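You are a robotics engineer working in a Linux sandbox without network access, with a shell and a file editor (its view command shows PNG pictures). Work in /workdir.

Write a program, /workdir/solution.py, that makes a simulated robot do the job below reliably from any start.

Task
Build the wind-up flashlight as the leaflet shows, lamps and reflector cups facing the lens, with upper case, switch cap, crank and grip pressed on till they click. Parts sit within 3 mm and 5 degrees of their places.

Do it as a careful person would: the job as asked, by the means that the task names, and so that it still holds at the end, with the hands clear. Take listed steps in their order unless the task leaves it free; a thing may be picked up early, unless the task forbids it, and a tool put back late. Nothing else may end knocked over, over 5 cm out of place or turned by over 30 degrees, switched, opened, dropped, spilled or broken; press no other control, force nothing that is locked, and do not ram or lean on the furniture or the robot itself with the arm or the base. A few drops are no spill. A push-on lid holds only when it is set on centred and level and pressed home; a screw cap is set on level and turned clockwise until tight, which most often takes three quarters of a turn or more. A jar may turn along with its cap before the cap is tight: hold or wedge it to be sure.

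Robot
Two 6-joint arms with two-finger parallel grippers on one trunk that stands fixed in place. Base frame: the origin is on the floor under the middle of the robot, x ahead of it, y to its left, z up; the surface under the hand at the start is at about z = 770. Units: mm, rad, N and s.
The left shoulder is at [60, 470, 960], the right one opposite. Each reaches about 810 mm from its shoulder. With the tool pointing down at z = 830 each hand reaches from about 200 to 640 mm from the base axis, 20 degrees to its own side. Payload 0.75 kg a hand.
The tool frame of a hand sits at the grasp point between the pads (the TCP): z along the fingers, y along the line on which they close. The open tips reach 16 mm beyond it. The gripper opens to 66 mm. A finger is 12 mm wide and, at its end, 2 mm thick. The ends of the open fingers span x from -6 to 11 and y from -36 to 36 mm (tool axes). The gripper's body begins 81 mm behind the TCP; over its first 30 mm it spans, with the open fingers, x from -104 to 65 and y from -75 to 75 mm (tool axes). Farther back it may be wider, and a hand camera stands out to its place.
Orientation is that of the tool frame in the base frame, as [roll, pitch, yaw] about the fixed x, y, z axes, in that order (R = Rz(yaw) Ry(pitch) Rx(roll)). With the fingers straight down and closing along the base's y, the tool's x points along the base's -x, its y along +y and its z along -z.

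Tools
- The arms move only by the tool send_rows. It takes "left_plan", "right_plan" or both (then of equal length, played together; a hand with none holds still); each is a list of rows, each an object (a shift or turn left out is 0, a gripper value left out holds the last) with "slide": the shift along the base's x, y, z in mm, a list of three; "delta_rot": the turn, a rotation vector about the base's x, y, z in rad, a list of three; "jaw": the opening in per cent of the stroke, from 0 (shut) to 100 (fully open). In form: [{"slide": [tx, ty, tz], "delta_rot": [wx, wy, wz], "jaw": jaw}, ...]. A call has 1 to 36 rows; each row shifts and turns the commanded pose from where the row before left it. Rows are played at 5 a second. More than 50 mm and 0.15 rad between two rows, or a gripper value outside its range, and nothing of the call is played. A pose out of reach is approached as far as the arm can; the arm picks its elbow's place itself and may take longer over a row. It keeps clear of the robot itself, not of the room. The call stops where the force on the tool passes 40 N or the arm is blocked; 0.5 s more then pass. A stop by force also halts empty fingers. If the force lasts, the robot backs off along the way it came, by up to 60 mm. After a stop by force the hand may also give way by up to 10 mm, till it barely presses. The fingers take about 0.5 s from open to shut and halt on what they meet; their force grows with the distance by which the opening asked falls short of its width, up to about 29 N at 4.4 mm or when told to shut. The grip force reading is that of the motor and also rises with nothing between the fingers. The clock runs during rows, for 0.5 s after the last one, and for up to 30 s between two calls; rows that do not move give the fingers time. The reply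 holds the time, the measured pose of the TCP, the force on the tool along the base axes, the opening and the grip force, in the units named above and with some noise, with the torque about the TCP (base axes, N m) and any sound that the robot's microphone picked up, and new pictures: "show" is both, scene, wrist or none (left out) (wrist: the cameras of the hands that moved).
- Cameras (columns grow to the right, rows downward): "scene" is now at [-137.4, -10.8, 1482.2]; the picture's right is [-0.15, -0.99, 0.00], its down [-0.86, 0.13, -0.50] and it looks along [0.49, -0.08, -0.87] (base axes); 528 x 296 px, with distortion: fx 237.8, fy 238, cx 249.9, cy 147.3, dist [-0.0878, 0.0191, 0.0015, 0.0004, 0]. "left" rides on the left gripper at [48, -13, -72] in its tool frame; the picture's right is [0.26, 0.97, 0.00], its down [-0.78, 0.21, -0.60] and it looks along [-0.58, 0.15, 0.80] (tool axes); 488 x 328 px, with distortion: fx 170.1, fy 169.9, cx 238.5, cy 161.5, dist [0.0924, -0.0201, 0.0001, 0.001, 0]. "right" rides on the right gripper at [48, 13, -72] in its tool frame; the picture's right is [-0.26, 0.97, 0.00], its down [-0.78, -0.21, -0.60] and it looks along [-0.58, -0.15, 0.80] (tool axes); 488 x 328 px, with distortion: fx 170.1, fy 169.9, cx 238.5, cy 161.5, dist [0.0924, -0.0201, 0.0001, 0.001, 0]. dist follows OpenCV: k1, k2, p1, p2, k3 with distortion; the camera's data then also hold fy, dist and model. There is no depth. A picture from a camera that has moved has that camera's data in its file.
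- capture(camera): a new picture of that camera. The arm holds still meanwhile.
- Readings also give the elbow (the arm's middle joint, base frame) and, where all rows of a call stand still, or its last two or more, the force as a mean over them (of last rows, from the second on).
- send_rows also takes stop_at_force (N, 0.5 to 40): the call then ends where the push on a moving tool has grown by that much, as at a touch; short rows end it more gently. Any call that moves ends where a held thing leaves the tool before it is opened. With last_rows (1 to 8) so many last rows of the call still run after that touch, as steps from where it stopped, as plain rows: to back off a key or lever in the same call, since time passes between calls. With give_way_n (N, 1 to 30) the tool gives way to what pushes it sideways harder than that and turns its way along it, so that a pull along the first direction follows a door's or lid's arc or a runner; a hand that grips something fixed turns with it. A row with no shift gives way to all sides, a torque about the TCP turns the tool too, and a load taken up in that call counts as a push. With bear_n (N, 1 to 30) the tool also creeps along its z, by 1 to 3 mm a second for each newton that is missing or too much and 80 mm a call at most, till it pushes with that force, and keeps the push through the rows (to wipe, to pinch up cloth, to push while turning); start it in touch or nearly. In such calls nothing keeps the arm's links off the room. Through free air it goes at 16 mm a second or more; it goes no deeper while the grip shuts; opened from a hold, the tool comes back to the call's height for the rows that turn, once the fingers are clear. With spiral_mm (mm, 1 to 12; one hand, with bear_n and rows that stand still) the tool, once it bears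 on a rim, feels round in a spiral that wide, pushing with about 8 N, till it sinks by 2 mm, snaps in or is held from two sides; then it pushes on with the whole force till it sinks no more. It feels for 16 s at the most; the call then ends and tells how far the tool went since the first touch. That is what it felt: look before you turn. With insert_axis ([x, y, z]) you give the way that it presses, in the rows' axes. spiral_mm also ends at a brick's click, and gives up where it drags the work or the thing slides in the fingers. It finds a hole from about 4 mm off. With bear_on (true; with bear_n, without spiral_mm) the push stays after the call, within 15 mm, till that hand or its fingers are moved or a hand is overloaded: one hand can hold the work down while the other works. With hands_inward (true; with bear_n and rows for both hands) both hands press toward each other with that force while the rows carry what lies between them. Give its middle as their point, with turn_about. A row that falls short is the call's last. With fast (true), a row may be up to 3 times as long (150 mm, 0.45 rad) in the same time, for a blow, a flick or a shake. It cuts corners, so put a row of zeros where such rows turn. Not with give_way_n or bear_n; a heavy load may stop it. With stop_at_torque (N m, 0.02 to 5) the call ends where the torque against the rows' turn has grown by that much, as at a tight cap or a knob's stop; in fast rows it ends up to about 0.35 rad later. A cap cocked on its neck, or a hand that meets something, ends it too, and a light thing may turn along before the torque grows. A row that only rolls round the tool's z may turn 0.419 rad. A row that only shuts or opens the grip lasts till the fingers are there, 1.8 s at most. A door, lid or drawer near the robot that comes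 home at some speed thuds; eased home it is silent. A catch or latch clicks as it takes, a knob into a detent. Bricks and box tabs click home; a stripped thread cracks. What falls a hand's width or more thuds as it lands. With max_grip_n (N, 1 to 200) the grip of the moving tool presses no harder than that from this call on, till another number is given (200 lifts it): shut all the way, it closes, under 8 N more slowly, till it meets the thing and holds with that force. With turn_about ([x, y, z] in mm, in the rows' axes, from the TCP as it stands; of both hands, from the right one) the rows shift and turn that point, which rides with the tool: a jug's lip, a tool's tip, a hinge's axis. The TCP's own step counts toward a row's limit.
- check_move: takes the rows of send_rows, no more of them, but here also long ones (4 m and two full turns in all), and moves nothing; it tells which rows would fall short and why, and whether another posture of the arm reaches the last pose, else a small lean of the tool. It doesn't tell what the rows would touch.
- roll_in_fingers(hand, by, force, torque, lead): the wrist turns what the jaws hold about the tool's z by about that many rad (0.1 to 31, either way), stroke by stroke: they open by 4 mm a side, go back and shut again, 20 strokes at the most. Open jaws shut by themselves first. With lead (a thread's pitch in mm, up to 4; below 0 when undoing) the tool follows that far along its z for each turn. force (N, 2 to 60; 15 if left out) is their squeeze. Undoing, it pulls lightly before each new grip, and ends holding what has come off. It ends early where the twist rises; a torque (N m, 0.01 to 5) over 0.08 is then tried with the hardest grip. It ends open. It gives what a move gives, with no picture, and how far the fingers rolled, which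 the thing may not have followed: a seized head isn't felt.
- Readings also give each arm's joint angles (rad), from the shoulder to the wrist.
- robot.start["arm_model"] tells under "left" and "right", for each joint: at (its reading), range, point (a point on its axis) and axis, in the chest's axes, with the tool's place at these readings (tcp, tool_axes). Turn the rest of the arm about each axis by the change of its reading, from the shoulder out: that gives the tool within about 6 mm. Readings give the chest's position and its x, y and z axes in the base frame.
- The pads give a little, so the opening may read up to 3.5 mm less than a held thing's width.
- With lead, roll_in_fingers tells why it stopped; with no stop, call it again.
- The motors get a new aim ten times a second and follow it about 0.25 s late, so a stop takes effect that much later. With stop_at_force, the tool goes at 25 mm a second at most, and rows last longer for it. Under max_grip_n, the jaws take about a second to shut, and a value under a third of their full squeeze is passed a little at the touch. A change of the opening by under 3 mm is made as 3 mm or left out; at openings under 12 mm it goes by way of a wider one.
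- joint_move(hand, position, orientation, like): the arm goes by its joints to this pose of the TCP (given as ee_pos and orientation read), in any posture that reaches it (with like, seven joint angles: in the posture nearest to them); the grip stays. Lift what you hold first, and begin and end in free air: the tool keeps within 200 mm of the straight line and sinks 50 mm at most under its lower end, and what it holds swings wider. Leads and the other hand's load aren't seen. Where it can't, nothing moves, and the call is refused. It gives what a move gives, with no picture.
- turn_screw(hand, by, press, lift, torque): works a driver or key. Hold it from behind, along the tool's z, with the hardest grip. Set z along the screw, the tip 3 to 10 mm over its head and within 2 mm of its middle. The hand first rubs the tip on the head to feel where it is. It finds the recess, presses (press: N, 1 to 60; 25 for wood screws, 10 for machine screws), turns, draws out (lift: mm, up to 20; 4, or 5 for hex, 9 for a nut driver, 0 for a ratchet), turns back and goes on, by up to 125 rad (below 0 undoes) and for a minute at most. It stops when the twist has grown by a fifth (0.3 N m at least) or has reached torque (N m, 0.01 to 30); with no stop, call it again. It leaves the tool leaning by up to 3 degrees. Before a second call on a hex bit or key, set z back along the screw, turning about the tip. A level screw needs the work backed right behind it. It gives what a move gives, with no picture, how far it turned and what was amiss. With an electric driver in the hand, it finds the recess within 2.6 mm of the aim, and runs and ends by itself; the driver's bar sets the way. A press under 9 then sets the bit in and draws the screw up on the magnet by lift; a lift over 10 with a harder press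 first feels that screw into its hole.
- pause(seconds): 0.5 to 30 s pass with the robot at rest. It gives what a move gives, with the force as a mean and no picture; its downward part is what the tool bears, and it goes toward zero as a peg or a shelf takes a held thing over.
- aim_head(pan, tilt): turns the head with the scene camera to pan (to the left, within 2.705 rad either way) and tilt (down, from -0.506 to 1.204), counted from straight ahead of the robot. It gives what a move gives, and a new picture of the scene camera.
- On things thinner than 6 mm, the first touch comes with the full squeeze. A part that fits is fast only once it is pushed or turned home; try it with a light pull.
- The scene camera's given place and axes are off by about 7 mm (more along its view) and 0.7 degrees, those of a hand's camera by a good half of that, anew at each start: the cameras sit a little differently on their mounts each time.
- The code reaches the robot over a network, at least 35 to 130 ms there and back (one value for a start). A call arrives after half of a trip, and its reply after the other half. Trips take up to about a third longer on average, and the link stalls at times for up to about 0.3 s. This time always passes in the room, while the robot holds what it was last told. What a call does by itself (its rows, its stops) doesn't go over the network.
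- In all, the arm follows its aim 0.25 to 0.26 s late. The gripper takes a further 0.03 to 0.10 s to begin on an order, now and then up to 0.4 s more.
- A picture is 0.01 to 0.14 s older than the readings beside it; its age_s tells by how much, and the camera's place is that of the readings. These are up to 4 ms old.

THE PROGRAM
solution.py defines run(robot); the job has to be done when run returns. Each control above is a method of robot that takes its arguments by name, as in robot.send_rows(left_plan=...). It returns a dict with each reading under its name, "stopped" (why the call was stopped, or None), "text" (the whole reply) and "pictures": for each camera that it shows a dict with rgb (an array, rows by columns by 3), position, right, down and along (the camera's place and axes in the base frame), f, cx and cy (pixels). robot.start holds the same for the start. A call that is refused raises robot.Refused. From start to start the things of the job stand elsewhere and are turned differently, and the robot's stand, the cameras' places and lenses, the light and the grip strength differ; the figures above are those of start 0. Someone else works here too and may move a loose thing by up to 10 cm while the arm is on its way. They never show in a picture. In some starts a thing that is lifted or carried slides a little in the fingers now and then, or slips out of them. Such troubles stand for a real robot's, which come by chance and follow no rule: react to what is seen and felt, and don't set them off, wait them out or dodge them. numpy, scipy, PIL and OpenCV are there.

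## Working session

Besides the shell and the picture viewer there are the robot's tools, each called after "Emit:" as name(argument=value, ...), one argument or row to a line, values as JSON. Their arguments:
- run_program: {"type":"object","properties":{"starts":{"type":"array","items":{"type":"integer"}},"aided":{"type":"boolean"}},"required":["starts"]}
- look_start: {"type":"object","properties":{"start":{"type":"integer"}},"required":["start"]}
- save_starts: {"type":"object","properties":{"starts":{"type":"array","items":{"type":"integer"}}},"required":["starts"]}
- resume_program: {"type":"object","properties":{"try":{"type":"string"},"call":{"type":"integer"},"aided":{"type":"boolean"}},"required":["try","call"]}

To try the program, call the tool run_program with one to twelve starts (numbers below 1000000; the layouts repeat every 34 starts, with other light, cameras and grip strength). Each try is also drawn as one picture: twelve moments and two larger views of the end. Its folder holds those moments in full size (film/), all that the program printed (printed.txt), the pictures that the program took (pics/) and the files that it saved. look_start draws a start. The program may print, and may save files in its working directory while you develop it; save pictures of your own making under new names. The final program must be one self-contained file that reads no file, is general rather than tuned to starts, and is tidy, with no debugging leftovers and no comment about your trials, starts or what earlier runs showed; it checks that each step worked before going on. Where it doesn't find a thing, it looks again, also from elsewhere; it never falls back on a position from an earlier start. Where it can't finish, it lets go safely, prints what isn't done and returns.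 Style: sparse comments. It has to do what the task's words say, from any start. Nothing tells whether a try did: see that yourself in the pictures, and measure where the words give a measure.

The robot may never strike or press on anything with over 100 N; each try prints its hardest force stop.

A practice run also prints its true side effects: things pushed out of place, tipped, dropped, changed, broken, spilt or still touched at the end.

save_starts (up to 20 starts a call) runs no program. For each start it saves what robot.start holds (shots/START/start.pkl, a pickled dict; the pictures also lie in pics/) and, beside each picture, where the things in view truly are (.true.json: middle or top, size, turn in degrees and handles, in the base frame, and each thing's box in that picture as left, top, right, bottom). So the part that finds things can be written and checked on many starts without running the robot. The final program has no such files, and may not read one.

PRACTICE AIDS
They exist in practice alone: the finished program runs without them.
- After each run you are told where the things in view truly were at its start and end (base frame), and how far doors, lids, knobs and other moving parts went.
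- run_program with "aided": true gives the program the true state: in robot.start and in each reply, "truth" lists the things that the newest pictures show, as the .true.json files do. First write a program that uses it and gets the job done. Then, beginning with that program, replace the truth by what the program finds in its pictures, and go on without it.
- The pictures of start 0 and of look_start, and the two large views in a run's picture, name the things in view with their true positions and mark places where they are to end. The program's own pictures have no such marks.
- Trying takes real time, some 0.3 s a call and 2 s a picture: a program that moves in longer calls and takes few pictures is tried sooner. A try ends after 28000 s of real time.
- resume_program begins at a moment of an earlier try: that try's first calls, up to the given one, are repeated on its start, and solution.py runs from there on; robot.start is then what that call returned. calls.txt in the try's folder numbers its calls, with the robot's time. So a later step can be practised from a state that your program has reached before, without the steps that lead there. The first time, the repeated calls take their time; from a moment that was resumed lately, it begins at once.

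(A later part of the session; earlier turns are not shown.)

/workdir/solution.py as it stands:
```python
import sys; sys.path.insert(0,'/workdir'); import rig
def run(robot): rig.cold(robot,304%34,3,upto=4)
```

```bash
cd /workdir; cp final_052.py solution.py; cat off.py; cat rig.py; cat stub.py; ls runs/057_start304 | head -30
```

```text
from rig import *
class R0:
    start=pickle.load(open('/workdir/shots/0/start.pkl','rb')); Refused=KeyError; n=0; truth={}
G.robot=R0; G.f=open('/dev/null','w')
def at(run,state,n=None):
    run=run.replace('_','_start'); b=Builder(R0); load(b,pickle.load(open('/workdir/runs/%s/%s.pkl'%(run,state),'rb')))
    b.V={e['n']:e for e in views_of(run)}
    if n:
        for p,(T,bu) in zip(b.kit.values(),b.V[min(k for k in b.V if k>=n)]['parts']): p.pose,p.built=T,bu
    return b
def shows(run,st,lo,hi,name,w=110,both=True,px=300):
    ims=[]; b=at(run,st)
    for n in [n for n in b.V if lo<=n<=hi]:
        e=b.V[n]; v=view_from(e); p=b.kit[name]; T=e['parts'][list(b.kit).index(name)][0]
        if e['held']: T=e['pose']@inv(e['mount'])@e['held'][1]
        if T is None: T=p.seat
        for sh in ([],[(p.kind.shape,T)])[:1+both]:
            ims.append(overlay(v,sh,v.see(apply(T,p.kind.middle)),(w,w),px/w,str(n),gamma=.8))
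    return ims
import os; os.environ['OMP_NUM_THREADS']='1'; os.environ['OPENBLAS_NUM_THREADS']='1'
import dev, functools, traceback, resource
from dev import *
cv2.setNumThreads(1)
class G: f=None; depth=0; ims=[]; b=None; robot=None; part=None; low=[]; shots=[]; t0=time.time(); L=None
def log(*a):
    if G.f is None: G.f=open('log.txt','a')
    print('%4d '%(G.robot.n if G.robot else 0)+' '*G.depth+' '.join(str(x) for x in a),file=G.f,flush=True)
def f1(v,d=1): return ','.join('%.*f'%(d,x) for x in np.ravel(v))
def pstr(p):
    if p.pose is None: return p.name+'@None'
    return '%s@%s t%.0f'%(p.name,f1(p.centre),angle(p.pose[:3,2],EZ)/DEG)
class Count:
    def __init__(s,r,n=0):
        s.r=r; s.n=n; s.start=r.start; s.Refused=r.Refused; s.truth={}
        if n: s.start={**r.start,'pictures':pickle.load(open('/workdir/shots/0/start.pkl','rb'))['pictures']}
    def __getattr__(s,k):
        f=getattr(s.r,k)
        def g(*a,**kw):
            s.n+=1; r=f(*a,**kw)
            pickle.dump((s.n,k,kw,{x:y for x,y in r.items() if x not in('pictures','truth','text')},'out of reach' in r['text']),open('sends.pkl','ab'))
            if r.get('truth') and r.get('pictures'):
                s.truth={}
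                for t in r['truth']: s.truth.setdefault(t['name'],[]).append(t)
            return r
        return g
def true_of(p):
    l=G.robot.truth.get(TNAME.get(p.name),[])
    if not l or G.L is None: return ''
    B=inv(case_of(G.L)); ref=p.centre if p.pose is not None else np.zeros(3)
    t=min(l,key=lambda t:norm(apply(B,t['centre'])-ref))
    return ' TRUE %s t%s y%s'%(f1(apply(B,t['centre'])),t.get('tilt'),t.get('yaw'))
def show(v):
    if isinstance(v,Part): return pstr(v)
    if isinstance(v,Arm): return v.name
    if isinstance(v,np.ndarray) and v.shape==(4,4): return 'T(%s l%.0f)'%(f1(v[:3,3]),min(angle(v[:3,2],EZ),angle(v[:3,2],-EZ))/DEG)
    if isinstance(v,np.ndarray) and v.size<=6: return f1(v)
    if isinstance(v,(bool,np.bool_)): return str(v)
    if isinstance(v,(float,int)): return '%.2f'%v
    if isinstance(v,Fit): return 'fit(%.2f n%d %s)'%(v.support,v.count,show(v.T))
    if v is None: return '-'
    return '.'
def traced(cls,name,after=None):
    f=getattr(cls,name)
    @functools.wraps(f)
    def g(self,*a,**k):
        log('>',name,*[show(v) for v in a]); G.depth+=1
        try: r=f(self,*a,**k)
        except Exception as e:
            G.depth-=1; log('!',name,repr(e)[:200]); raise
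        G.depth-=1
        if r is not None and show(r)!='.' or after: log('<',name,show(r),after(self,*a) if after else '')
        return r
    setattr(cls,name,g)
def state(self,p,*a): return pstr(p)+true_of(p)+(' mis '+f1(p.misplacement()) if p.is_on_case() else '')
for n in 'calibrate survey close_views grasp carry let_go put_down insert descend hook_over is_free press move make_room review swing_crank rest_crank withdraw in_hand confirms lead level_case put_aside drags_case push_grip crank_is_home astray'.split(): traced(Builder,n)
for n in 'track inspect seek'.split(): traced(Builder,n,state)
traced(Builder,'take_stock',lambda s,*a:'\n'+'\n'.join('        '+pstr(p)+'   was '+(f1(true_part(G.L,p.name)[0]) if G.L is not None and true_part(G.L,p.name)[0] is not None else '?') for p in s.parts))
traced(Builder,'find_crank',lambda s,*a:state(s,s.kit['crank']))
for n in 'push feel_round'.split(): traced(Arm,n)
traced(Arm,'lower',lambda s,*a:'F%.0f'%s.force)
traced(Arm,'find_fingers')
_send=Arm.send
def send(self,steps,*a,**o):
    try: return _send(self,steps,*a,**o)
    finally:
        r=self.reply; txt=' | '.join(l[:160] for l in r['text'].split('\n') if l and not l.startswith(('left_','right_','time','chest','head pan','truth','left joints','right joints','stops so far')))
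        fr=sys._getframe(1); names=[]
        while fr.f_code.co_filename.endswith('f_arm.py'): names.append(fr.f_code.co_name); fr=fr.f_back
        log('  .',self.name[0],names[-1] if names else '',len(steps),'pad',f1(apply(self.pose,PAD)),'w%.1f'%self.width,'F'+f1(r[self.name+'_contact_force'],0),txt,('STOP '+r['stopped']) if r['stopped'] else '')
Arm.send=send
def picture(part,fit,view,tag):
    w=max(70,part.kind.radius*2.6*view.f/norm(view.pose[:3,3]-apply(fit.T,part.kind.middle)))
    G.ims.append(overlay(view,[(part.kind.shape,fit.T)],view.see(apply(fit.T,part.kind.middle)),(w,w),160/w,'%d %s %.2f'%(G.robot.n,tag[:6],fit.support),gamma=.75))
    k=(len(G.ims)-1)//60; sheet(G.ims[k*60:],10,'ov%d.png'%k)
    if len(G.ims)%60==0: G.ims[:]=[None]*len(G.ims)
def owner(shape):
    ps=[p for p in G.b.kit.values() if p.kind.shape is shape]
    return ps[0] if ps else None
_hunt=dev.hunt
def hunt(views,shape,T,info,*a,**k):
    fit=_hunt(views,shape,T,info,*a,**k); p=G.b and owner(shape)
    fr=sys._getframe(1)
    while fr.f_code.co_name in('fit','<listcomp>','<genexpr>','fit_held'): fr=fr.f_back
    c=fr.f_code.co_name
    if p:
        log('  ~',c,p.name,'sup %.2f/%.2f n%d'%(fit.support,p.kind.plain,fit.count),'d',f1(gap(fit.T@shift(*p.kind.middle),T@shift(*p.kind.middle))*U),'at',f1(apply(fit.T,p.kind.middle)),'t%.1f'%(angle(fit.T[:3,2],EZ)/DEG),true_of(G.part) if G.part and G.part.kind is p.kind else '')
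        if p.kind is not LOWER_CASE and c!='take_stock': picture(p,fit,views[0],c)
    else: log('  ~',c,'score %.2f'%fit.score,f1(gap(fit.T,T)*U))
    return fit
dev.hunt=hunt
def fitted(name):
    f=getattr(dev,name)
    def g(kind,views,*a,**k):
        r=f(kind,views,*a,**k); fit=r[0] if isinstance(r,tuple) else r; p=owner(kind.shape)
        log('  ~',name,p.name,'none' if fit is None else 'sup %.2f/%.2f n%d at %s t%.0f'%(fit.support,kind.plain,fit.count,f1(apply(fit.T,kind.middle)),angle(fit.T[:3,2],EZ)/DEG),'odds %.2f'%r[1] if isinstance(r,tuple) else '')
        if fit is not None and sys._getframe(1).f_code.co_name=='inspect': picture(p,fit,views[0],name)
        return r
    setattr(dev,name,g)
for n in 'locate right_way_round find'.split(): fitted(n)
_pv=Builder.place_view
def place_view(self,arm,shot,*a,**k):
    v,s=_pv(self,arm,shot,*a,**k)
    if G.keep:
        pic={**shot[0],'rgb':None}
        pickle.dump(dict(n=G.robot.n,arm=arm.name,shot=(pic,*shot[1:]),png=cv2.imencode('.png',np.asarray(shot[0]['rgb']))[1],pose=v.pose,tool=arm.calibration.tool(shot[1]),mount=arm.mount,gains=arm.gains,score=s,truth=G.robot.truth,parts=[(p.pose,p.built) for p in self.kit.values()],held=self.held and (self.held[0].name,*self.held[1:])),open('views.pkl','ab'))
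    return v,s
G.keep=True
_lo=Builder.loosen
def loosen(self,mm):
    if mm>2: log('LOOSEN',mm)
    _lo(self,mm)
Builder.loosen=loosen
Builder.place_view=place_view
def save(b,name):
    st=dict(calls=G.robot.n,L=G.L,parts=[(p.pose,p.built,p.snapped,p.felt) for p in b.kit.values()],active=b.active and b.active.name,arms=[{k:v for k,v in a.__dict__.items() if k not in('robot','calibration','slack','reply')}|dict(cal=a.calibration.__dict__,slack=a.slack.__dict__) for a in b.arms])
    pickle.dump(st,open(name+'.pkl','wb')); log('SAVED',name,G.robot.n)
def load(b,st):
    for p,s in zip(b.kit.values(),st['parts']): p.pose,p.built,p.snapped,p.felt=(*s,False)[:4]
    for a,d in zip(b.arms,st['arms']):
        a.calibration.__dict__.update(d.pop('cal')); a.slack.__dict__.update(d.pop('slack')); a.__dict__.update(d)
        if a.name==st['active']: b.active=a
_build=Builder.build
def build(self,part):
    save(self,'s%d'%self.parts.index(part)); outer,G.part=G.part,part; n=G.robot.n
    log('==== BUILD',part.name,'robot time %.0f'%self.active.time,'real %.0f'%(time.time()-G.t0),'cpu %.0f'%time.process_time(),'MB',resource.getrusage(0).ru_maxrss//1024)
    _build(self,part); log('==== DONE',state(self,part)); G.part=outer or part; G.summary.append('%s:%d'%(part.name.replace(' ','')[:4],G.robot.n-n))
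G.summary=[]
Builder.build=build
_rest=Builder.rest_crank
def rest_crank(self): save(self,'s13'); G.part=self.kit['crank']; _rest(self)
Builder.rest_crank=rest_crank
_init=Builder.__init__
def init(self,robot): _init(self,robot); G.b=self
Builder.__init__=init
def _print(*a): log('PRINT',*a); print(*[str(x)[:100] for x in a])
dev.print=_print
def start(robot):
    G.robot=Count(robot)
    if robot.start.get('truth'): G.L=int(truth_of(robot))
    else:
        d=os.getcwd().split('start')[-1].split('/')[0]
        G.L=int(d)%34 if d.isdigit() else None
    log('layout',G.L,os.getcwd())
    try: dev.run(G.robot)
    except Exception: log(traceback.format_exc()); print(traceback.format_exc()[-600:])
    print(' '.join(G.summary),'calls',G.robot.n,'real %.0f cpu %.0f'%(time.time()-G.t0,time.process_time()))
def resume(robot,fn,body=None):
    st=pickle.load(open(fn,'rb')); G.robot=Count(robot,st['calls']); G.L=st['L']; b=Builder(G.robot); load(b,st)
    try:
        if body: body(b)
        else:
            for p in b.parts:
                if not p.built:
                    b.build(p)
            b.rest_crank()
    except Exception: log(traceback.format_exc()); print(traceback.format_exc()[-600:])
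    b.withdraw()
    print(' '.join(G.summary),'calls',G.robot.n,'real %.0f cpu %.0f'%(time.time()-G.t0,time.process_time()))
def views_of(run):
    f=open('/workdir/runs/%s/views.pkl'%run,'rb'); out=[]
    while True:
        try: out.append(pickle.load(f))
        except EOFError: return out
def view_from(e):
    v=View({**e['shot'][0],'rgb':cv2.imdecode(e['png'],1)},e['gains']); v.pose=e['pose']; v.bodies=[(Shape(fingers(e['shot'][2]),50),inv(e['mount']))]; return v
def cold(robot,L,n,on_case=None,upto=None):
    """Goes on from a moment of a try that has no saved state; the first n parts count as built."""
    G.robot=Count(robot); G.L=L
    G.robot.start=G.robot.send_rows(left_plan=[{}],right_plan=[{}],show='both')
    b=Builder(G.robot)
    try:
        for p in b.parts[:n]: p.pose=p.seat; p.built=True; p.snapped=p.kind.clicks
        if on_case: b.parts[n].pose=b.parts[n].seat
        for a in b.arms: a.calibration.room=inv(case_of(L))
        for a in b.arms: b.park(a)
        b.take_stock(sum((b.calibrate(a) for a in b.arms),[]))
        if on_case: b.parts[n].pose=b.parts[n].seat
        for p in b.parts[n:upto]: b.build(p)
        if upto is None: b.rest_crank()
    except Exception: log(traceback.format_exc()); print(traceback.format_exc()[-600:])
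    b.withdraw()
    print(' '.join(G.summary),'calls',G.robot.n,'real %.0f cpu %.0f'%(time.time()-G.t0,time.process_time()))
import sys; sys.path.insert(0,'/workdir'); import rig
def run(robot): rig.start(robot)
calls.txt
film
film.png
log.txt
ov0.png
ov1.png
pics
printed.txt
s1.pkl
s3.pkl
sends.pkl
solution.py
views.pkl
```

```bash
cd /workdir; cat src/c_view.py; cat src/h_search.py
```

```text
# ---------------------------------------------------------------- pictures and model fitting

# For each stuff: its two log colour ratios, their spread, and its range of log brightness against the mat's.
LOOKS = {TABLE: (0.07, -0.14, 0.06, -2.2, -0.1), MAT: (-0.22, 0.14, 0.055, -1.4, 0.3), WOOD: (0.2, -0.43, 0.08, -1.5, 0.5),
         ORANGE: (0.58, -0.85, 0.13, -1.5, 0.5), STEEL: (-0.03, 0.0, 0.16, -2.0, 0.7), BRASS: (0.18, -0.65, 0.15, -1.7, 0.5),
         GREEN: (-0.56, -0.48, 0.12, -1.8, 0.3), WHITE: (0.02, -0.08, 0.08, -0.7, 0.8), YELLOW: (0.1, -0.95, 0.15, -1.2, 0.6),
         RED: (0.92, -0.15, 0.12, -1.5, 0.4), CYAN: (-0.7, 0.2, 0.1, -1.3, 0.6), BLACK: (0.0, -0.03, 0.06, -2.6, 0.0),
         GREY: (0.01, -0.04, 0.06, -1.0, 0.7), GLASS: (-0.1, 0.02, 0.12, -0.9, 0.5), HOLE: (0.0, 0.0, 0.3, -3.0, 0.3),
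         FINGER: (0.03, -0.09, 0.07, -2.6, -0.5), MIRROR: (-0.08, 0.0, 0.3, -2.5, 0.8)}
MAT_TONE = np.array([5.15, *LOOKS[MAT][:2]])


def tone(rgb):
    """Log brightness and two log colour ratios; shadows change only the first."""
    rgb = np.asarray(rgb, np.float32) + 12
    v = np.log(rgb)
    return np.stack([np.log((rgb[..., 0] + rgb[..., 1] + rgb[..., 2]) / 3), v[..., 0] - v[..., 1], v[..., 2] - v[..., 1]], -1)


def likeness(tones, stuff):
    """From 0 to 1: how well tones suit a stuff, in any shade and somewhat paler or deeper."""
    u, v, width, dark, bright = LOOKS[stuff]
    light = tones[..., 0] - float(MAT_TONE[0])
    depth = np.clip((tones[..., 1] * u + tones[..., 2] * v) / (u * u + v * v + 1e-6), 0.6, 1.35)
    off = ((tones[..., 1] - depth * u) ** 2 + (tones[..., 2] - depth * v) ** 2) / width ** 2
    return np.exp(-0.5 * (off + ((light - np.clip(light, dark, bright)) / 0.2) ** 2))


def white_balance(picture):
    """Gains that bring the blue mat, which must be in the picture, to its usual colour."""
    tones = tone(cv2.blur(np.asarray(picture['rgb']), (3, 3)))
    blue = tones[(tones[..., 2] - tones[..., 1] > 0.16) & (tones[..., 1] < -0.08) & (tones[..., 2] > -0.08)]
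    if len(blue) < 500:
        return None
    lit = blue[blue[:, 0] >= np.median(blue[:, 0])]
    off = MAT_TONE - np.median(lit, 0)
    return np.exp(1.08 * (np.array([off[1], 0, off[2]]) + off[0] - (off[1] + off[2]) / 3))


class View:
    """A picture without lens distortion. pose: the camera in the room; bodies: what rides with it."""
    ZOOM = 2
    maps = {}

    def __init__(self, picture, gains=1.0):
        rgb = np.asarray(picture['rgb'], np.uint8)
        self.h, self.w = rgb.shape[:2]
        self.f = float(picture['f'])
        self.c = np.array([picture['cx'], picture['cy']]) - 0.5
        key = (self.f, *self.c, self.h, self.w)
        if key not in self.maps:
            K = np.array([[self.f, 0, self.c[0]], [0, picture.get('fy', self.f), self.c[1]], [0, 0, 1]])
            ideal = np.array([[self.f, 0, self.c[0]], [0, self.f, self.c[1]], [0, 0, 1 / self.ZOOM]]) * self.ZOOM
            mx, my = cv2.initUndistortRectifyMap(K, np.array(picture.get('dist', np.zeros(5)), float), None, ideal,
                                                 (self.w * self.ZOOM, self.h * self.ZOOM), cv2.CV_32FC1)
            inside = (mx > 1) & (mx < self.w - 2) & (my > 1) & (my < self.h - 2)
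            self.maps[key] = mx, my, inside[::self.ZOOM, ::self.ZOOM]
        mx, my, self.inside = self.maps[key]
        self.fine = cv2.remap(rgb, mx, my, cv2.INTER_CUBIC, borderMode=cv2.BORDER_REPLICATE)
        self.gains = np.float32(gains)
        self.tones = tone(self.fine[::self.ZOOM, ::self.ZOOM] * self.gains)
        self.likenesses, self.slopes = {}, None
        axes = Rotation.from_matrix(np.array([picture[k] for k in ('right', 'down', 'along')]).T).as_matrix()
        self.pose = frame(axes, picture['position'])
        self.bodies = []

    def pixel(self, P):
        return P[..., :2] / np.maximum(P[..., 2:], 1e-3) * self.f + self.c

    def see(self, X):
        return self.pixel(apply(inv(self.pose), X))

    def rays(self, uv):
        uv = np.asarray(uv, float)
        return np.concatenate([(uv - self.c) / self.f, np.ones(uv.shape[:-1] + (1,))], -1)

    def on_plane(self, uv, z):
        d = self.rays(uv) @ self.pose[:3, :3].T
        return self.pose[:3, 3] + d * (z - self.pose[2, 3]) / np.minimum(d[..., 2:], -1e-3)

    def shows(self, uv):
        i = np.clip(np.rint(uv), 0, [self.w - 1, self.h - 1]).astype(int)
        return self.inside[i[..., 1], i[..., 0]] & (np.abs(i - uv).max(-1) < 1)

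    def sample(self, uv):
        m = (np.asarray(uv) * self.ZOOM).astype(np.float32)
        return cv2.remap(self.fine, m, None, cv2.INTER_LINEAR, borderMode=cv2.BORDER_REPLICATE) * self.gains

    def like(self, stuff):
        if stuff not in self.likenesses:
            tones = cv2.GaussianBlur(self.tones, (3, 3), 0.6)
            light = self.fine[::self.ZOOM, ::self.ZOOM, :2].min(-1)
            glare = np.clip((light - 215.0) / 30, 0, 0.9) * (stuff in (YELLOW, WHITE, RED))
            self.likenesses[stuff] = np.maximum(likeness(tones, stuff), glare).astype(np.float16)
        return self.likenesses[stuff]

    def suits(self, stuff, uv):
        """The likeness at pixels uv, each row of them to its own stuff."""
        x, y = (np.clip(np.rint(uv[..., k]), 0, n - 1).astype(int) for k, n in enumerate((self.w, self.h)))
        result = np.ones(x.shape, np.float32)
        for s in set(stuff) - {VOID}:
            result[stuff == s] = self.like(s)[y[stuff == s], x[stuff == s]]
        return result


class Outline:
    """The edge points of a shape at pose T that a view shows, with the stuff on their two sides."""

    def __init__(self, view, shape, T, others=()):
        to_cam = inv(view.pose)
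        C = to_cam @ T
        X, tangent = shape.edges(inv(C)[:3, 3])
        P = apply(C, X)
        index = np.flatnonzero((P[:, 2] > 20) & view.shows(view.pixel(P)))
        P, tangent = P[index], tangent[index] @ C[:3, :3].T
        uv = view.pixel(P)
        run = tangent[:, :2] - P[:, :2] / P[:, 2:] * tangent[:, 2:]
        normal = unit(run) @ [[0, 1], [-1, 0]]
        bodies = [(shape, C)] + [(s, to_cam @ S) for s, S in others] + view.bodies
        sides = np.array([-0.12, 0.12])[:, None, None] * normal + uv
        depth, facing, stuff, owner = (a.reshape((2, len(uv)) + a.shape[1:])
                                       for a in cast(bodies, view.rays(sides.reshape(-1, 2))))
        on = (np.abs(depth - P[:, 2]) < 0.018 * P[:, 2]) & (owner == 0)
        step = np.abs(depth[0] - depth[1]) > 0.02 * P[:, 2]
        real = (stuff[0] != stuff[1]) | step | ((facing[0] * facing[1]).sum(-1) < 0.7)
        keep = on.any(0) & real & (depth.min(0) > 0.982 * P[:, 2]) & (np.linalg.norm(run, axis=1) > 0.25)
        flip = ~on[0]
        normal[flip] *= -1
        stuff = np.where(flip, stuff[::-1], stuff)
        self.view = view
        self.index, self.uv, self.normal = index[keep], uv[keep], normal[keep]
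        self.X = X[self.index]
        self.inner, self.outer = stuff[:, keep]
        self.border = self.inner != self.outer
        self.length = (np.linalg.norm(run, axis=1) * view.f / P[:, 2])[keep]
        if view.bodies and len(self.uv):
            near = self.uv + np.array([-2.0, 2.0])[:, None, None] * self.normal
            depth, _, stuff, _ = cast(view.bodies, view.rays(near.reshape(-1, 2)))
            hidden = (stuff == FINGER).reshape(2, -1) & (depth.reshape(2, -1) < P[keep, 2] + 3)
            self.only(~hidden.any(0) | (self.inner == FINGER))

    def only(self, keep):
        for k in ('index', 'uv', 'normal', 'X', 'inner', 'outer', 'border', 'length'):
            setattr(self, k, getattr(self, k)[keep])
        return self

    def agreement(self, uv):
        """How well the colours beside places uv (a row for each point) suit the point's two sides."""
        out = 1.5 * self.normal[:, None]
        inner, outer = self.view.suits(self.inner, uv - out), self.view.suits(self.outer, uv + out)
        return (0.2 + 0.8 * inner) * (0.35 + 0.65 * outer)

    def search(self, uv, reach):
        """Where the picture's edges lie along the normals from uv: offsets, and strengths from 0 to 1."""
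        t = np.arange(-reach - 2, reach + 2.01, 0.5)
        line = uv[:, None] + t[:, None] * self.normal[:, None]
        aside = (self.normal @ [[0, 1], [-1, 0]])[:, None] * 0.9
        rgb = sum(self.view.sample(line + s * aside) for s in (-1, 0, 1)) / 3
        change = tone(rgb)
        change = change[:, 3:] - change[:, :-3]
        colour = np.where(self.border, 2.5, 1.0)[:, None]
        power = np.sqrt(change[..., 0] ** 2 + colour ** 2 * (change[..., 1:] ** 2).sum(-1))
        sharp = np.linalg.norm(rgb[:, 3:] - rgb[:, :-3], axis=-1)
        t = (t[3:] + t[:-3])[1:-1] / 2
        mid = sharp[:, 1:-1]
        peak = (mid >= sharp[:, :-2]) & (mid > sharp[:, 2:])
        power = np.maximum(power[:, 1:-1], np.maximum(power[:, 2:], power[:, :-2]))
        strength = np.where(peak, power ** 2 / (power ** 2 + 0.15 ** 2), 0)
        strength = strength * self.agreement(uv[:, None] + t[:, None] * self.normal[:, None])
        merit = strength * np.sqrt(power) * np.exp(-0.5 * (t / (0.6 * reach + 0.3)) ** 2)
        k = merit.argmax(1)
        i = np.arange(len(k))
        a, b, c = sharp[i, k], sharp[i, k + 1], sharp[i, k + 2]
        return t[k] + 0.25 * np.clip((c - a) / (2 * b - a - c + 1e-6), -1, 1), strength[i, k]


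def spread(shift_mm, turn_deg, axes=None):
    """The information matrix of a pose that is known to these sigmas, along the given axes."""
    sigma = np.r_[np.ones(3) * shift_mm, np.ones(3) * turn_deg * DEG]
    A = np.kron(np.eye(2), np.eye(3) if axes is None else axes)
    return A @ np.diag(sigma ** -2.0) @ A.T


def about(info, point):
    """Information on a pose about a point, told about an origin from which the point lies so."""
    lever = np.eye(6)
    lever[:3, 3:] = np.cross(np.eye(3), point).T
    return lever.T @ info @ lever


def edge_rows(outline, T):
    """Pixel places of an outline's points for the pose T, and their change along the normals with a nudge."""
    view = outline.view
    W = apply(T, outline.X)
    P = apply(inv(view.pose), W)
    n = outline.normal
    g = np.c_[n, -(n * P[:, :2]).sum(1) / P[:, 2]] * view.f / P[:, 2:] @ view.pose[:3, :3].T
    return view.pixel(P), np.c_[g, np.cross(W - T[:3, 3], g)]


class Fit:
    """Refines the pose of a shape so that its edges lie on those in the views, where bright things bloom a little.

    score: the share of the edges that are found; support: the same, but high only if they are found on all sides."""

    def __init__(self, views, shape, T, info, others=(), reaches=(5, 3, 2, 1.5), prior=None):
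        prior = T if prior is None else prior
        self.info, self.score, self.support, self.count = info, 0.0, 0.0, 0
        drawn, outlines = None, []
        for reach in reaches:
            if drawn is None or norm(gap(T, drawn) * [1, 1, 1, 25, 25, 25]) > 1.0:
                drawn = T
                outlines = [o for o in (Outline(v, shape, T, others) for v in views) if len(o.uv) > 3]
            if not outlines:
                break
            rows, offsets, strengths = [], [], []
            for o in outlines:
                uv, J = edge_rows(o, T)
                offset, strength = o.search(uv, reach)
                rows.append(J)
                offsets.append(offset)
                strengths.append(strength)
            J, offset, strength = np.vstack(rows), np.concatenate(offsets), np.concatenate(strengths)
            worth = np.concatenate([np.where(o.border, 1.0, 0.4) * np.minimum(o.length, 1.5) for o in outlines])
            J = np.c_[J, np.concatenate([o.border for o in outlines])]
            known = block_diag(info, 0.4 ** -2)
            x, away = np.zeros(7), np.r_[gap(T, prior), 0]
            for width in np.array([1.0, 0.6, 0.4, 0.3, 0.25]) * reach:
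                w = 0.3 * worth * strength / (1 + ((offset - J @ x) / width) ** 2) ** 2 / (0.35 + 0.25 * reach) ** 2
                H = known + J.T @ (w[:, None] * J)
                x = np.linalg.solve(H, J.T @ (w * offset) - known @ away)
            self.info = H[:6, :6] - np.outer(H[6, :6], H[6, :6]) / H[6, 6]
            T = nudge(T, x[:6])
            self.hits = strength * np.exp(-0.5 * ((offset - J @ x) / 0.6) ** 2)
            self.count, self.score = float(worth.sum()), float(worth @ self.hits / worth.sum())
        if self.count and outlines:
            sides = np.concatenate([8 * k + 4 * ((o.outer == HOLE) | (o.inner == HOLE)) + (o.normal > 0) @ [1, 2]
                                    for k, o in enumerate(outlines)])
            weight = np.bincount(sides, worth)
            rates = (np.bincount(sides, worth * self.hits) + 0.5 * self.score + 1e-6) / (weight + 0.5)
            self.support = float(np.exp(np.average(np.log(rates), weights=np.sqrt(weight))))
        self.T, self.outlines = T, outlines


def slide(outline, radius, step=1.5, count=1):
    """The best shifts of an outline across its picture, as (score, shift in pixels)."""
    view = outline.view
    if view.slopes is None:
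        t = cv2.GaussianBlur(view.tones, (0, 0), 0.8) * np.float32([1, 2.5, 2.5])
        gx, gy = (cv2.Sobel(t, -1, 1 - k, k, scale=0.25) for k in (0, 1))
        xx, xy, yy = ((a * b).sum(-1) for a, b in ((gx, gx), (gx, gy), (gy, gy)))
        turns = [(np.float32(np.cos(a)), np.float32(np.sin(a))) for a in np.arange(8) * np.pi / 8]
        power = np.sqrt(np.abs([xx * c * c + 2 * xy * c * s + yy * s * s for c, s in turns]))
        power = np.maximum(power - 0.5 * np.roll(power, 4, 0), 0)
        view.slopes = (power / (power + 0.15) * view.inside).astype(np.float16)
    outline = copy(outline).only(np.linspace(0, len(outline.uv) - 1, min(len(outline.uv), 150)).astype(int))
    bins = np.rint(np.arctan2(outline.normal[:, 1], outline.normal[:, 0]) * 8 / np.pi).astype(int) % 8
    t = np.arange(-radius, radius + 0.01, step)
    uv = (outline.uv[:, None] + np.stack(np.meshgrid(t, t), -1).reshape(-1, 2)).astype(np.float32)
    x, y = (np.clip(np.rint(uv[..., k]), 0, n - 1).astype(int) for k, n in enumerate((view.w, view.h)))
    worth = np.where(outline.border, 1.0, 0.3)
    score = (worth / worth.sum()) @ (view.slopes[bins[:, None], y, x] * outline.agreement(uv))
    score = score.reshape(len(t), len(t)).astype(np.float32)
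    peaks = np.argwhere(score >= cv2.dilate(score, np.ones((3, 3))))
    best = sorted(peaks, key=lambda p: -score[p[0], p[1]])[:count]
    return [(float(score[i, j]), np.array([t[j], t[i]])) for i, j in best]


def hunt(views, shape, T, info, others=(), tries=1):
    """A fit from a rough pose: it starts from several likely poses, each slid to where it suits a view best."""
    doubt = inv(info)
    draws = np.random.default_rng(0).multivariate_normal(np.zeros(6), doubt, tries)
    draws[0] = 0
    starts = []
    for k, x in enumerate(draws):
        S = nudge(T, x)
        outline = Outline(views[k % len(views)], shape, S, others)
        if len(outline.uv) < 8:
            continue
        middle = apply(S, outline.X.mean(0))
        to_cam = inv(outline.view.pose)
        P = apply(to_cam, middle)
        H = np.c_[np.eye(2), -P[:2] / P[2]] * outline.view.f / P[2] @ to_cam[:3, :3]
        H = H @ np.c_[np.eye(3), np.cross(np.eye(3), middle - S[:3, 3]).T]
        blur = H @ doubt @ H.T
        radius = np.clip(3 * np.sqrt(np.linalg.eigvalsh(blur)[-1]), 3, 60)
        centre = -H @ x
        outline.uv = outline.uv + centre
        score, d = slide(outline, radius, max(1.5, radius / 16))[0]
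        starts.append((score, nudge(S, doubt @ H.T @ np.linalg.solve(blur, d + centre))))
    starts = [S for _, S in sorted(starts, key=lambda s: -s[0])[:(tries + 3) // 4]] or [T]
    fits = [Fit(views, shape, S, info, others, (6, 4, 3, 2, 1.5), T) for S in starts]
    return max(fits, key=lambda f: f.score)


# ---------------------------------------------------------------- finding things

def bench_in(picture):
    """The bench's pose in the base frame from a picture of the head camera, or None."""
    gains = white_balance(picture)
    if gains is None:
        return None
    view, top = View(picture, gains), TABLE_Z + MAT_THICK
    blue = cv2.morphologyEx((view.like(MAT) > 0.4).astype(np.uint8), cv2.MORPH_OPEN, np.ones((3, 3)))
    count, labels, stats, _ = cv2.connectedComponentsWithStats(blue)
    if count < 2:
        return None
    large = 1 + np.flatnonzero(stats[1:, 4] > 0.15 * stats[1:, 4].max())
    hull = cv2.convexHull(np.argwhere(np.isin(labels, large))[:, ::-1])
    orange = (view.like(ORANGE) > 0.4) * cv2.fillConvexPoly(np.zeros_like(blue), hull, 1)
    count, _, stats, centres = cv2.connectedComponentsWithStats(orange)
    middle, size, yaw = cv2.minAreaRect(view.on_plane(hull[:, 0], top)[:, :2].astype(np.float32))
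    if count < 2 or not 400 < max(size) < 700:
        return None
    case = view.on_plane(centres[1 + stats[1:, 4].argmax()], top + 10)[:2]
    yaw = (yaw + 90 * (size[1] > size[0])) * DEG
    if (case - middle) @ [-np.sin(yaw), np.cos(yaw)] < 0:
        yaw += np.pi
    rough = frame(rot(EZ * yaw), (*case, top))
    T = hunt([view], BENCH, rough, spread([12, 12, 6], [0.7, 0.7, 3]), [(TABLE_TOP, rough)], 8).T
    return frame(rot(EZ * heading(T)), (*T[:2, 3], top))


def mat_edge(xy):
    """The distance from a place to the mat's nearest edge, the way out across that edge, and the point on it."""
    inside = np.array([xy[0] - MAT_X[0], MAT_X[1] - xy[0], xy[1] - MAT_Y[0], MAT_Y[1] - xy[1]])
    out = (-EX, EX, -EY, EY)[inside.argmin()]
    return abs(inside.min()), out, xy + out * inside.min()


def set_down(kind, R, xy):
    """The pose in which a part, turned by R and with its middle over xy, touches the ground."""
    T = frame(R, np.r_[xy[:2], 0] - R @ kind.middle)
    X = apply(T, kind.shape.points)
    return shift(z=(ground(X) - X[:, 2]).max()) @ T


def headings(kind, up, step):
    yaws = [0] if kind.spins and abs(up[2]) > 0.99 else np.arange(0, 2 * np.pi - 0.01, step)
    return [rot(EZ * yaw) @ align(up, EZ) for yaw in yaws]


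def lies_flat(kind, T):
    return np.ptp(ground(apply(T, kind.shape.points))) == 0


def rest_info(kind, T):
    """What is known of a resting part beforehand: one that straddles the mat's edge may lean."""
    flat = lies_flat(kind, T)
    return about(spread([6, 6, 0.8 if flat else 3], [1, 1, 12] if flat else [9, 9, 12]), T[:3, :3] @ kind.middle)


def nearest_views(views, point, count):
    """The views that show a point best, from directions that differ."""
    def seen(v):
        uv = v.see(point + np.array([[0, 0, 0], [12, 0, 0], [-12, 0, 0], [0, 12, 0], [0, -12, 0]]))
        return v.shows(uv).all() and not (cast(v.bodies, v.rays(uv))[0] < norm(point - v.pose[:3, 3]) - 15).any()
    left, chosen = [v for v in views if seen(v)], []
    while left and len(chosen) < count:
        def cost(v):
            way = v.pose[:3, 3] - point
            return norm(way) * (1 + sum(np.exp(-angle(way, c.pose[:3, 3] - point) / 0.25) for c in chosen))
        chosen.append(min(left, key=cost))
        left.remove(chosen[-1])
    return chosen


def convinces(kind, fit, least):
    """Whether a fit shows a loose part; a wrong fit of the upper case still meets many of its long edges."""
    plain = 0.26 if kind is UPPER_CASE else kind.plain
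    return fit.support > least * plain and fit.count > 2.5 * kind.radius and not intrudes(kind, fit.T, KEEP_OUT, 6)


def merit(fit):
    return (fit.support - 0.08) * fit.count ** 0.6


def intrudes(kind, T, others, depth=1.4):
    """Whether a part at T would take up the room of another body."""
    own = kind.shape.points[::len(kind.shape.points) // 40]
    for shape, S in others:
        if shape is BENCH or shape is not TABLE_TOP and norm(S[:3, 3] - T[:3, 3]) < 90 + 2 * kind.radius:
            theirs = apply(inv(T) @ S, shape.points)
            theirs = theirs[(np.abs(theirs - kind.middle) < kind.size / 2).all(1)]
            solid = UPPER_BULK if shape is UPPER_CASE.shape else shape
            if solid.distance(apply(inv(S) @ T, own)).min() < -depth or (kind.shape.distance(theirs) < -depth - 1.5).any():
                return True
    return False


def locate(kind, views, centre, others, radius=0.0, keep=8):
    """The best fit of a part that rests somewhere round centre, tried in all its ways of resting."""
    distance, out, edge = mat_edge(centre)
    tilts = [0] + ([12, 24, 36] if kind.spins else [14]) * int(distance < kind.radius + radius)
    guesses = []
    for up in kind.ups:
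        for R in headings(kind, up, 2 * np.pi / max(24, int(kind.radius * 1.2))):
            for tilt in tilts if kind.spins and up[2] > 0.99 else tilts[:2]:
                tilted = rot(np.cross(EZ, out) * tilt * DEG) @ R
                places = [centre] if len(tilts) == 1 else [edge + out * kind.radius * k for k in ((0.4,) if tilt else (-1, 1))]
                for T in (set_down(kind, tilted, place) for place in places):
                    guesses.append((0, shift(*(centre - apply(T, kind.middle))[:2]) @ T))
    wide = radius + 5 + 0.35 * kind.radius
    for view, reach, count in zip(views, (wide, 4, 3), (6 * keep, 2 * keep, keep)):
        slid = []
        for total, T in guesses:
            outline, middle = Outline(view, kind.shape, T), apply(T, kind.middle)
            if len(outline.uv) < 9:
                slid.append((total, T))
                continue
            pixels = reach * view.f / norm(middle - view.pose[:3, 3])
            for score, d in slide(outline, pixels, max(1.2, pixels / 14), 2 if reach == wide else 1):
                S = set_down(kind, T[:3, :3], view.on_plane(view.see(middle) + d, middle[2])) if reach == wide else T
                slid.append((total + score * outline.border.sum() ** 0.3, S))
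        slid.sort(key=lambda g: -g[0])
        guesses = list(islice((g for g in slid if reach != wide or not intrudes(kind, g[1], others)), count)) or slid[:count]
    fits = [Fit(views, kind.shape, T, rest_info(kind, T), others, (4, 3, 2, 1.5)) for _, T in guesses[:keep]]
    return polish(kind, views, max(fits, key=merit), others)


def about_middle(kind, T, x):
    return nudge(T @ shift(*kind.middle), x) @ shift(*-kind.middle)


def polish(kind, views, best, others, tries=10):
    """Shakes a fit out of a nearby false minimum."""
    random = np.random.default_rng(0)
    for _ in range(tries):
        tilt = 0 if lies_flat(kind, best.T) else 0.1
        T = about_middle(kind, best.T, random.normal(size=6) * [1.5, 1.5, 0, tilt, tilt, 3 / kind.radius])
        T = set_down(kind, T[:3, :3], apply(T, kind.middle))
        best = max(best, Fit(views, kind.shape, T, rest_info(kind, T), others, (3, 2, 1.5, 1.5)), key=merit)
    return best


def conviction(fit):
    """A fit's support, weighed by how well the holes and lamps show where it puts them."""
    if not fit.outlines:
        return 1e-6
    marked = np.concatenate([np.isin([o.inner, o.outer], (HOLE, YELLOW)).any(0) for o in fit.outlines])
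    return fit.support * (fit.hits[marked].mean() / 0.12 if marked.sum() > 20 else 1) + 1e-6


def right_way_round(kind, views, T, others, odds):
    """The likelier of the fits of a resting part as it seems to lie and turned round, and the log odds for it."""
    fits = [polish(kind, views, Fit(views, kind.shape, S, rest_info(kind, S), others, (3, 2, 1.5)), others, 4)
            for S in (T, T @ kind.half_turn(kind.wrong))]
    odds += np.log(conviction(fits[0]) / conviction(fits[1]))
    return fits[int(odds < 0)], abs(odds)


class Overview:
    """A level just over the ground as many views show it, and how odd each place of it looks that no known body hides."""
    STEP = 2.0
    x, y = np.meshgrid(np.arange(-366, 366, STEP), np.arange(-196, 96, STEP))
    CELLS = np.dstack([x, y, ground(np.dstack([x, y]))])

    def __init__(self, views, bodies, height=0.0):
        on_mat = self.CELLS[..., 2] == 0
        tones, weights = map(np.array, zip(*[self.laid_flat(view, bodies, height) for view in views]))
        seen = np.minimum(weights.sum(0) / 0.1, 1)
        weights /= weights.sum(0) + 1e-6
        order = np.argsort(tones, 0)
        below = np.cumsum(np.take_along_axis(np.broadcast_to(weights[..., None], tones.shape), order, 0), 0) < 0.5
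        self.tones = np.take_along_axis(np.take_along_axis(tones, order, 0), below[:-1].sum(0)[None], 0)[0]
        colour = self.tones[..., 1:].copy()
        mat, table = np.array(LOOKS[MAT][:2]), np.array(LOOKS[TABLE][:2])
        share = np.clip((colour - table) @ (mat - table) / norm(mat - table) ** 2, 0, 1.1)
        mixed = colour - table - share[..., None] * (mat - table)
        band = 9 + 2 * int(height / 4)
        border = cv2.morphologyEx(on_mat.astype(np.uint8), cv2.MORPH_GRADIENT, np.ones((band, band))) > 0
        for area, plain in (on_mat, mat), (~on_mat, table):
            colour[area] -= plain + self.blur(np.clip(colour - plain, -0.06, 0.06), 25, (area & ~border) * seen)[area]
        colour[border] = mixed[border]
        tint = (self.blur(colour, 2, seen) ** 2).sum(-1) / np.where(on_mat | border, 0.12, 0.07) ** 2
        light = tones[..., 0]
        detail = sum(w * np.minimum(np.abs(v - self.blur(v, 4, w > 0)) / 0.25, 1) for v, w in zip(light, weights))
        detail = self.blur(detail, 3, ~border * (self.y > TABLE_EDGE + 7) * seen)
        self.odd = np.clip(tint / (1 + tint) + 2 * np.maximum(detail - 0.15, 0), 0, 1) * seen * (self.y > TABLE_EDGE + 1)

    def blur(self, image, mm, weight):
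        weight = np.float32(weight).reshape(weight.shape + (1,) * (image.ndim - 2))
        total, count = (cv2.GaussianBlur(np.float32(a), (0, 0), mm / self.STEP) for a in (image * weight, weight))
        return total / (count.reshape(weight.shape) + 1e-5)

    def laid_flat(self, view, bodies, height):
        free, to_cam = view.inside.astype(np.uint8), inv(view.pose)
        for shape, T in view.bodies + [(shape, to_cam @ T) for shape, T in bodies + [(BENCH, I4)]]:
            for piece in shape.pieces:
                P = apply(T, corners_of(piece))
                if piece['stuff'] != MAT and P[:, 2].min() > 1:
                    cv2.fillConvexPoly(free, cv2.convexHull(np.clip(view.pixel(P), -5000, 5000).astype(np.int32)), 0)
        X = self.CELLS + height * EZ
        P = apply(to_cam, X)
        uv, far = view.pixel(P).astype(np.float32), np.linalg.norm(P, axis=-1)
        weight = (200 / np.maximum(far, 150)) ** 4 * (view.pose[2, 3] - X[..., 2]) / far * (P[..., 2] > 20)
        weight *= np.where(ground(view.on_plane(uv, 0)) == self.CELLS[..., 2], 1, 0.02 + (height > 0))
        weight *= cv2.remap(cv2.erode(free, np.ones((7, 7))), uv, None, cv2.INTER_NEAREST)
        return cv2.remap(view.tones, uv, None, cv2.INTER_LINEAR), weight.astype(np.float32)

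    def blobs(self):
        """Masks of the odd places, with how odd they are at least."""
        blobs, taken = [], np.zeros(self.odd.shape, bool)
        for level in 0.8, 0.55:
            solid = (self.odd > level).astype(np.uint8)
            solid -= cv2.morphologyEx(solid, cv2.MORPH_OPEN, np.ones((1, 65))) * (self.CELLS[..., 2] < 0)
            thick = cv2.morphologyEx(solid, cv2.MORPH_OPEN, cv2.getStructuringElement(cv2.MORPH_ELLIPSE, (5, 5)))
            solid = cv2.morphologyEx(thick, cv2.MORPH_CLOSE, np.ones((7, 7)))
            count, labels = cv2.connectedComponents(solid)
            blobs += [(labels == k, level) for k in range(1, count) if taken[labels == k].mean() < 0.6]
            taken |= solid > 0
        return blobs

    def spots(self, kind):
        """Odd places, each with a cost for how little its size and colour suit a kind."""
        colour, (small, middle, large) = likeness(self.tones, kind.colour), np.sort(kind.size)
        for mask, level in self.blobs():
            whole, own = self.CELLS[mask], self.CELLS[mask & (colour > 0.3)]
            for cells in [whole] + [own] * (8 < len(own) < 0.6 * len(whole)):
                centre, size, _ = cv2.minAreaRect(np.float32(cells[:, :2]))
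                area = len(cells) * self.STEP ** 2
                cost = (np.log((max(size) + self.STEP) / (large + 5)) / 0.35) ** 2
                cost += (np.log(area / np.clip(area, 0.8 * small * large, 1.5 * middle * large + 200)) / 0.5) ** 2
                cost += 10 * (0.8 - level) + 3 * (centre[1] < MAT_Y[0]) + 5 * (centre[1] > 82) + 1.5 * (cells is own)
                yield cost - 2 * np.log(0.03 + colour[mask].sum() / len(cells)), np.r_[centre, whole[:, 2].max() + small / 2]


def candidates(kind, views, bodies):
    """The places where the views may show a part of this kind, the likeliest first."""
    ranked, spots = [], []
    for height in [0] + [30] * (kind.colour in (MIRROR, GLASS)):
        found = sorted(Overview(views, bodies, height).spots(kind), key=lambda s: s[0])
        ranked += [(cost + 2 * rank, spot) for rank, (cost, spot) in enumerate(found) if cost < 16]
    for _, spot in sorted(ranked, key=lambda s: s[0]):
        if all(norm(spot - other) > 10 for other in spots):
            spots.append(spot)
    return spots


def find(kind, views, bodies):
    """The best fit of a kind among its likeliest places, or None."""
    best, worth = None, 0.9 * kind.plain
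    for rank, spot in enumerate(candidates(kind, views, bodies)[:4]):
        nearest = nearest_views(views, spot, 3)
        if nearest and worth < 1.4 * kind.plain:
            fit = locate(kind, nearest, spot, [(BENCH, I4), (TABLE_TOP, I4)] + bodies, 12)
            if convinces(kind, fit, worth / 0.9 ** rank / kind.plain) and not intrudes(kind, fit.T, bodies):
                best, worth = fit, fit.support * 0.9 ** rank
    return best
```

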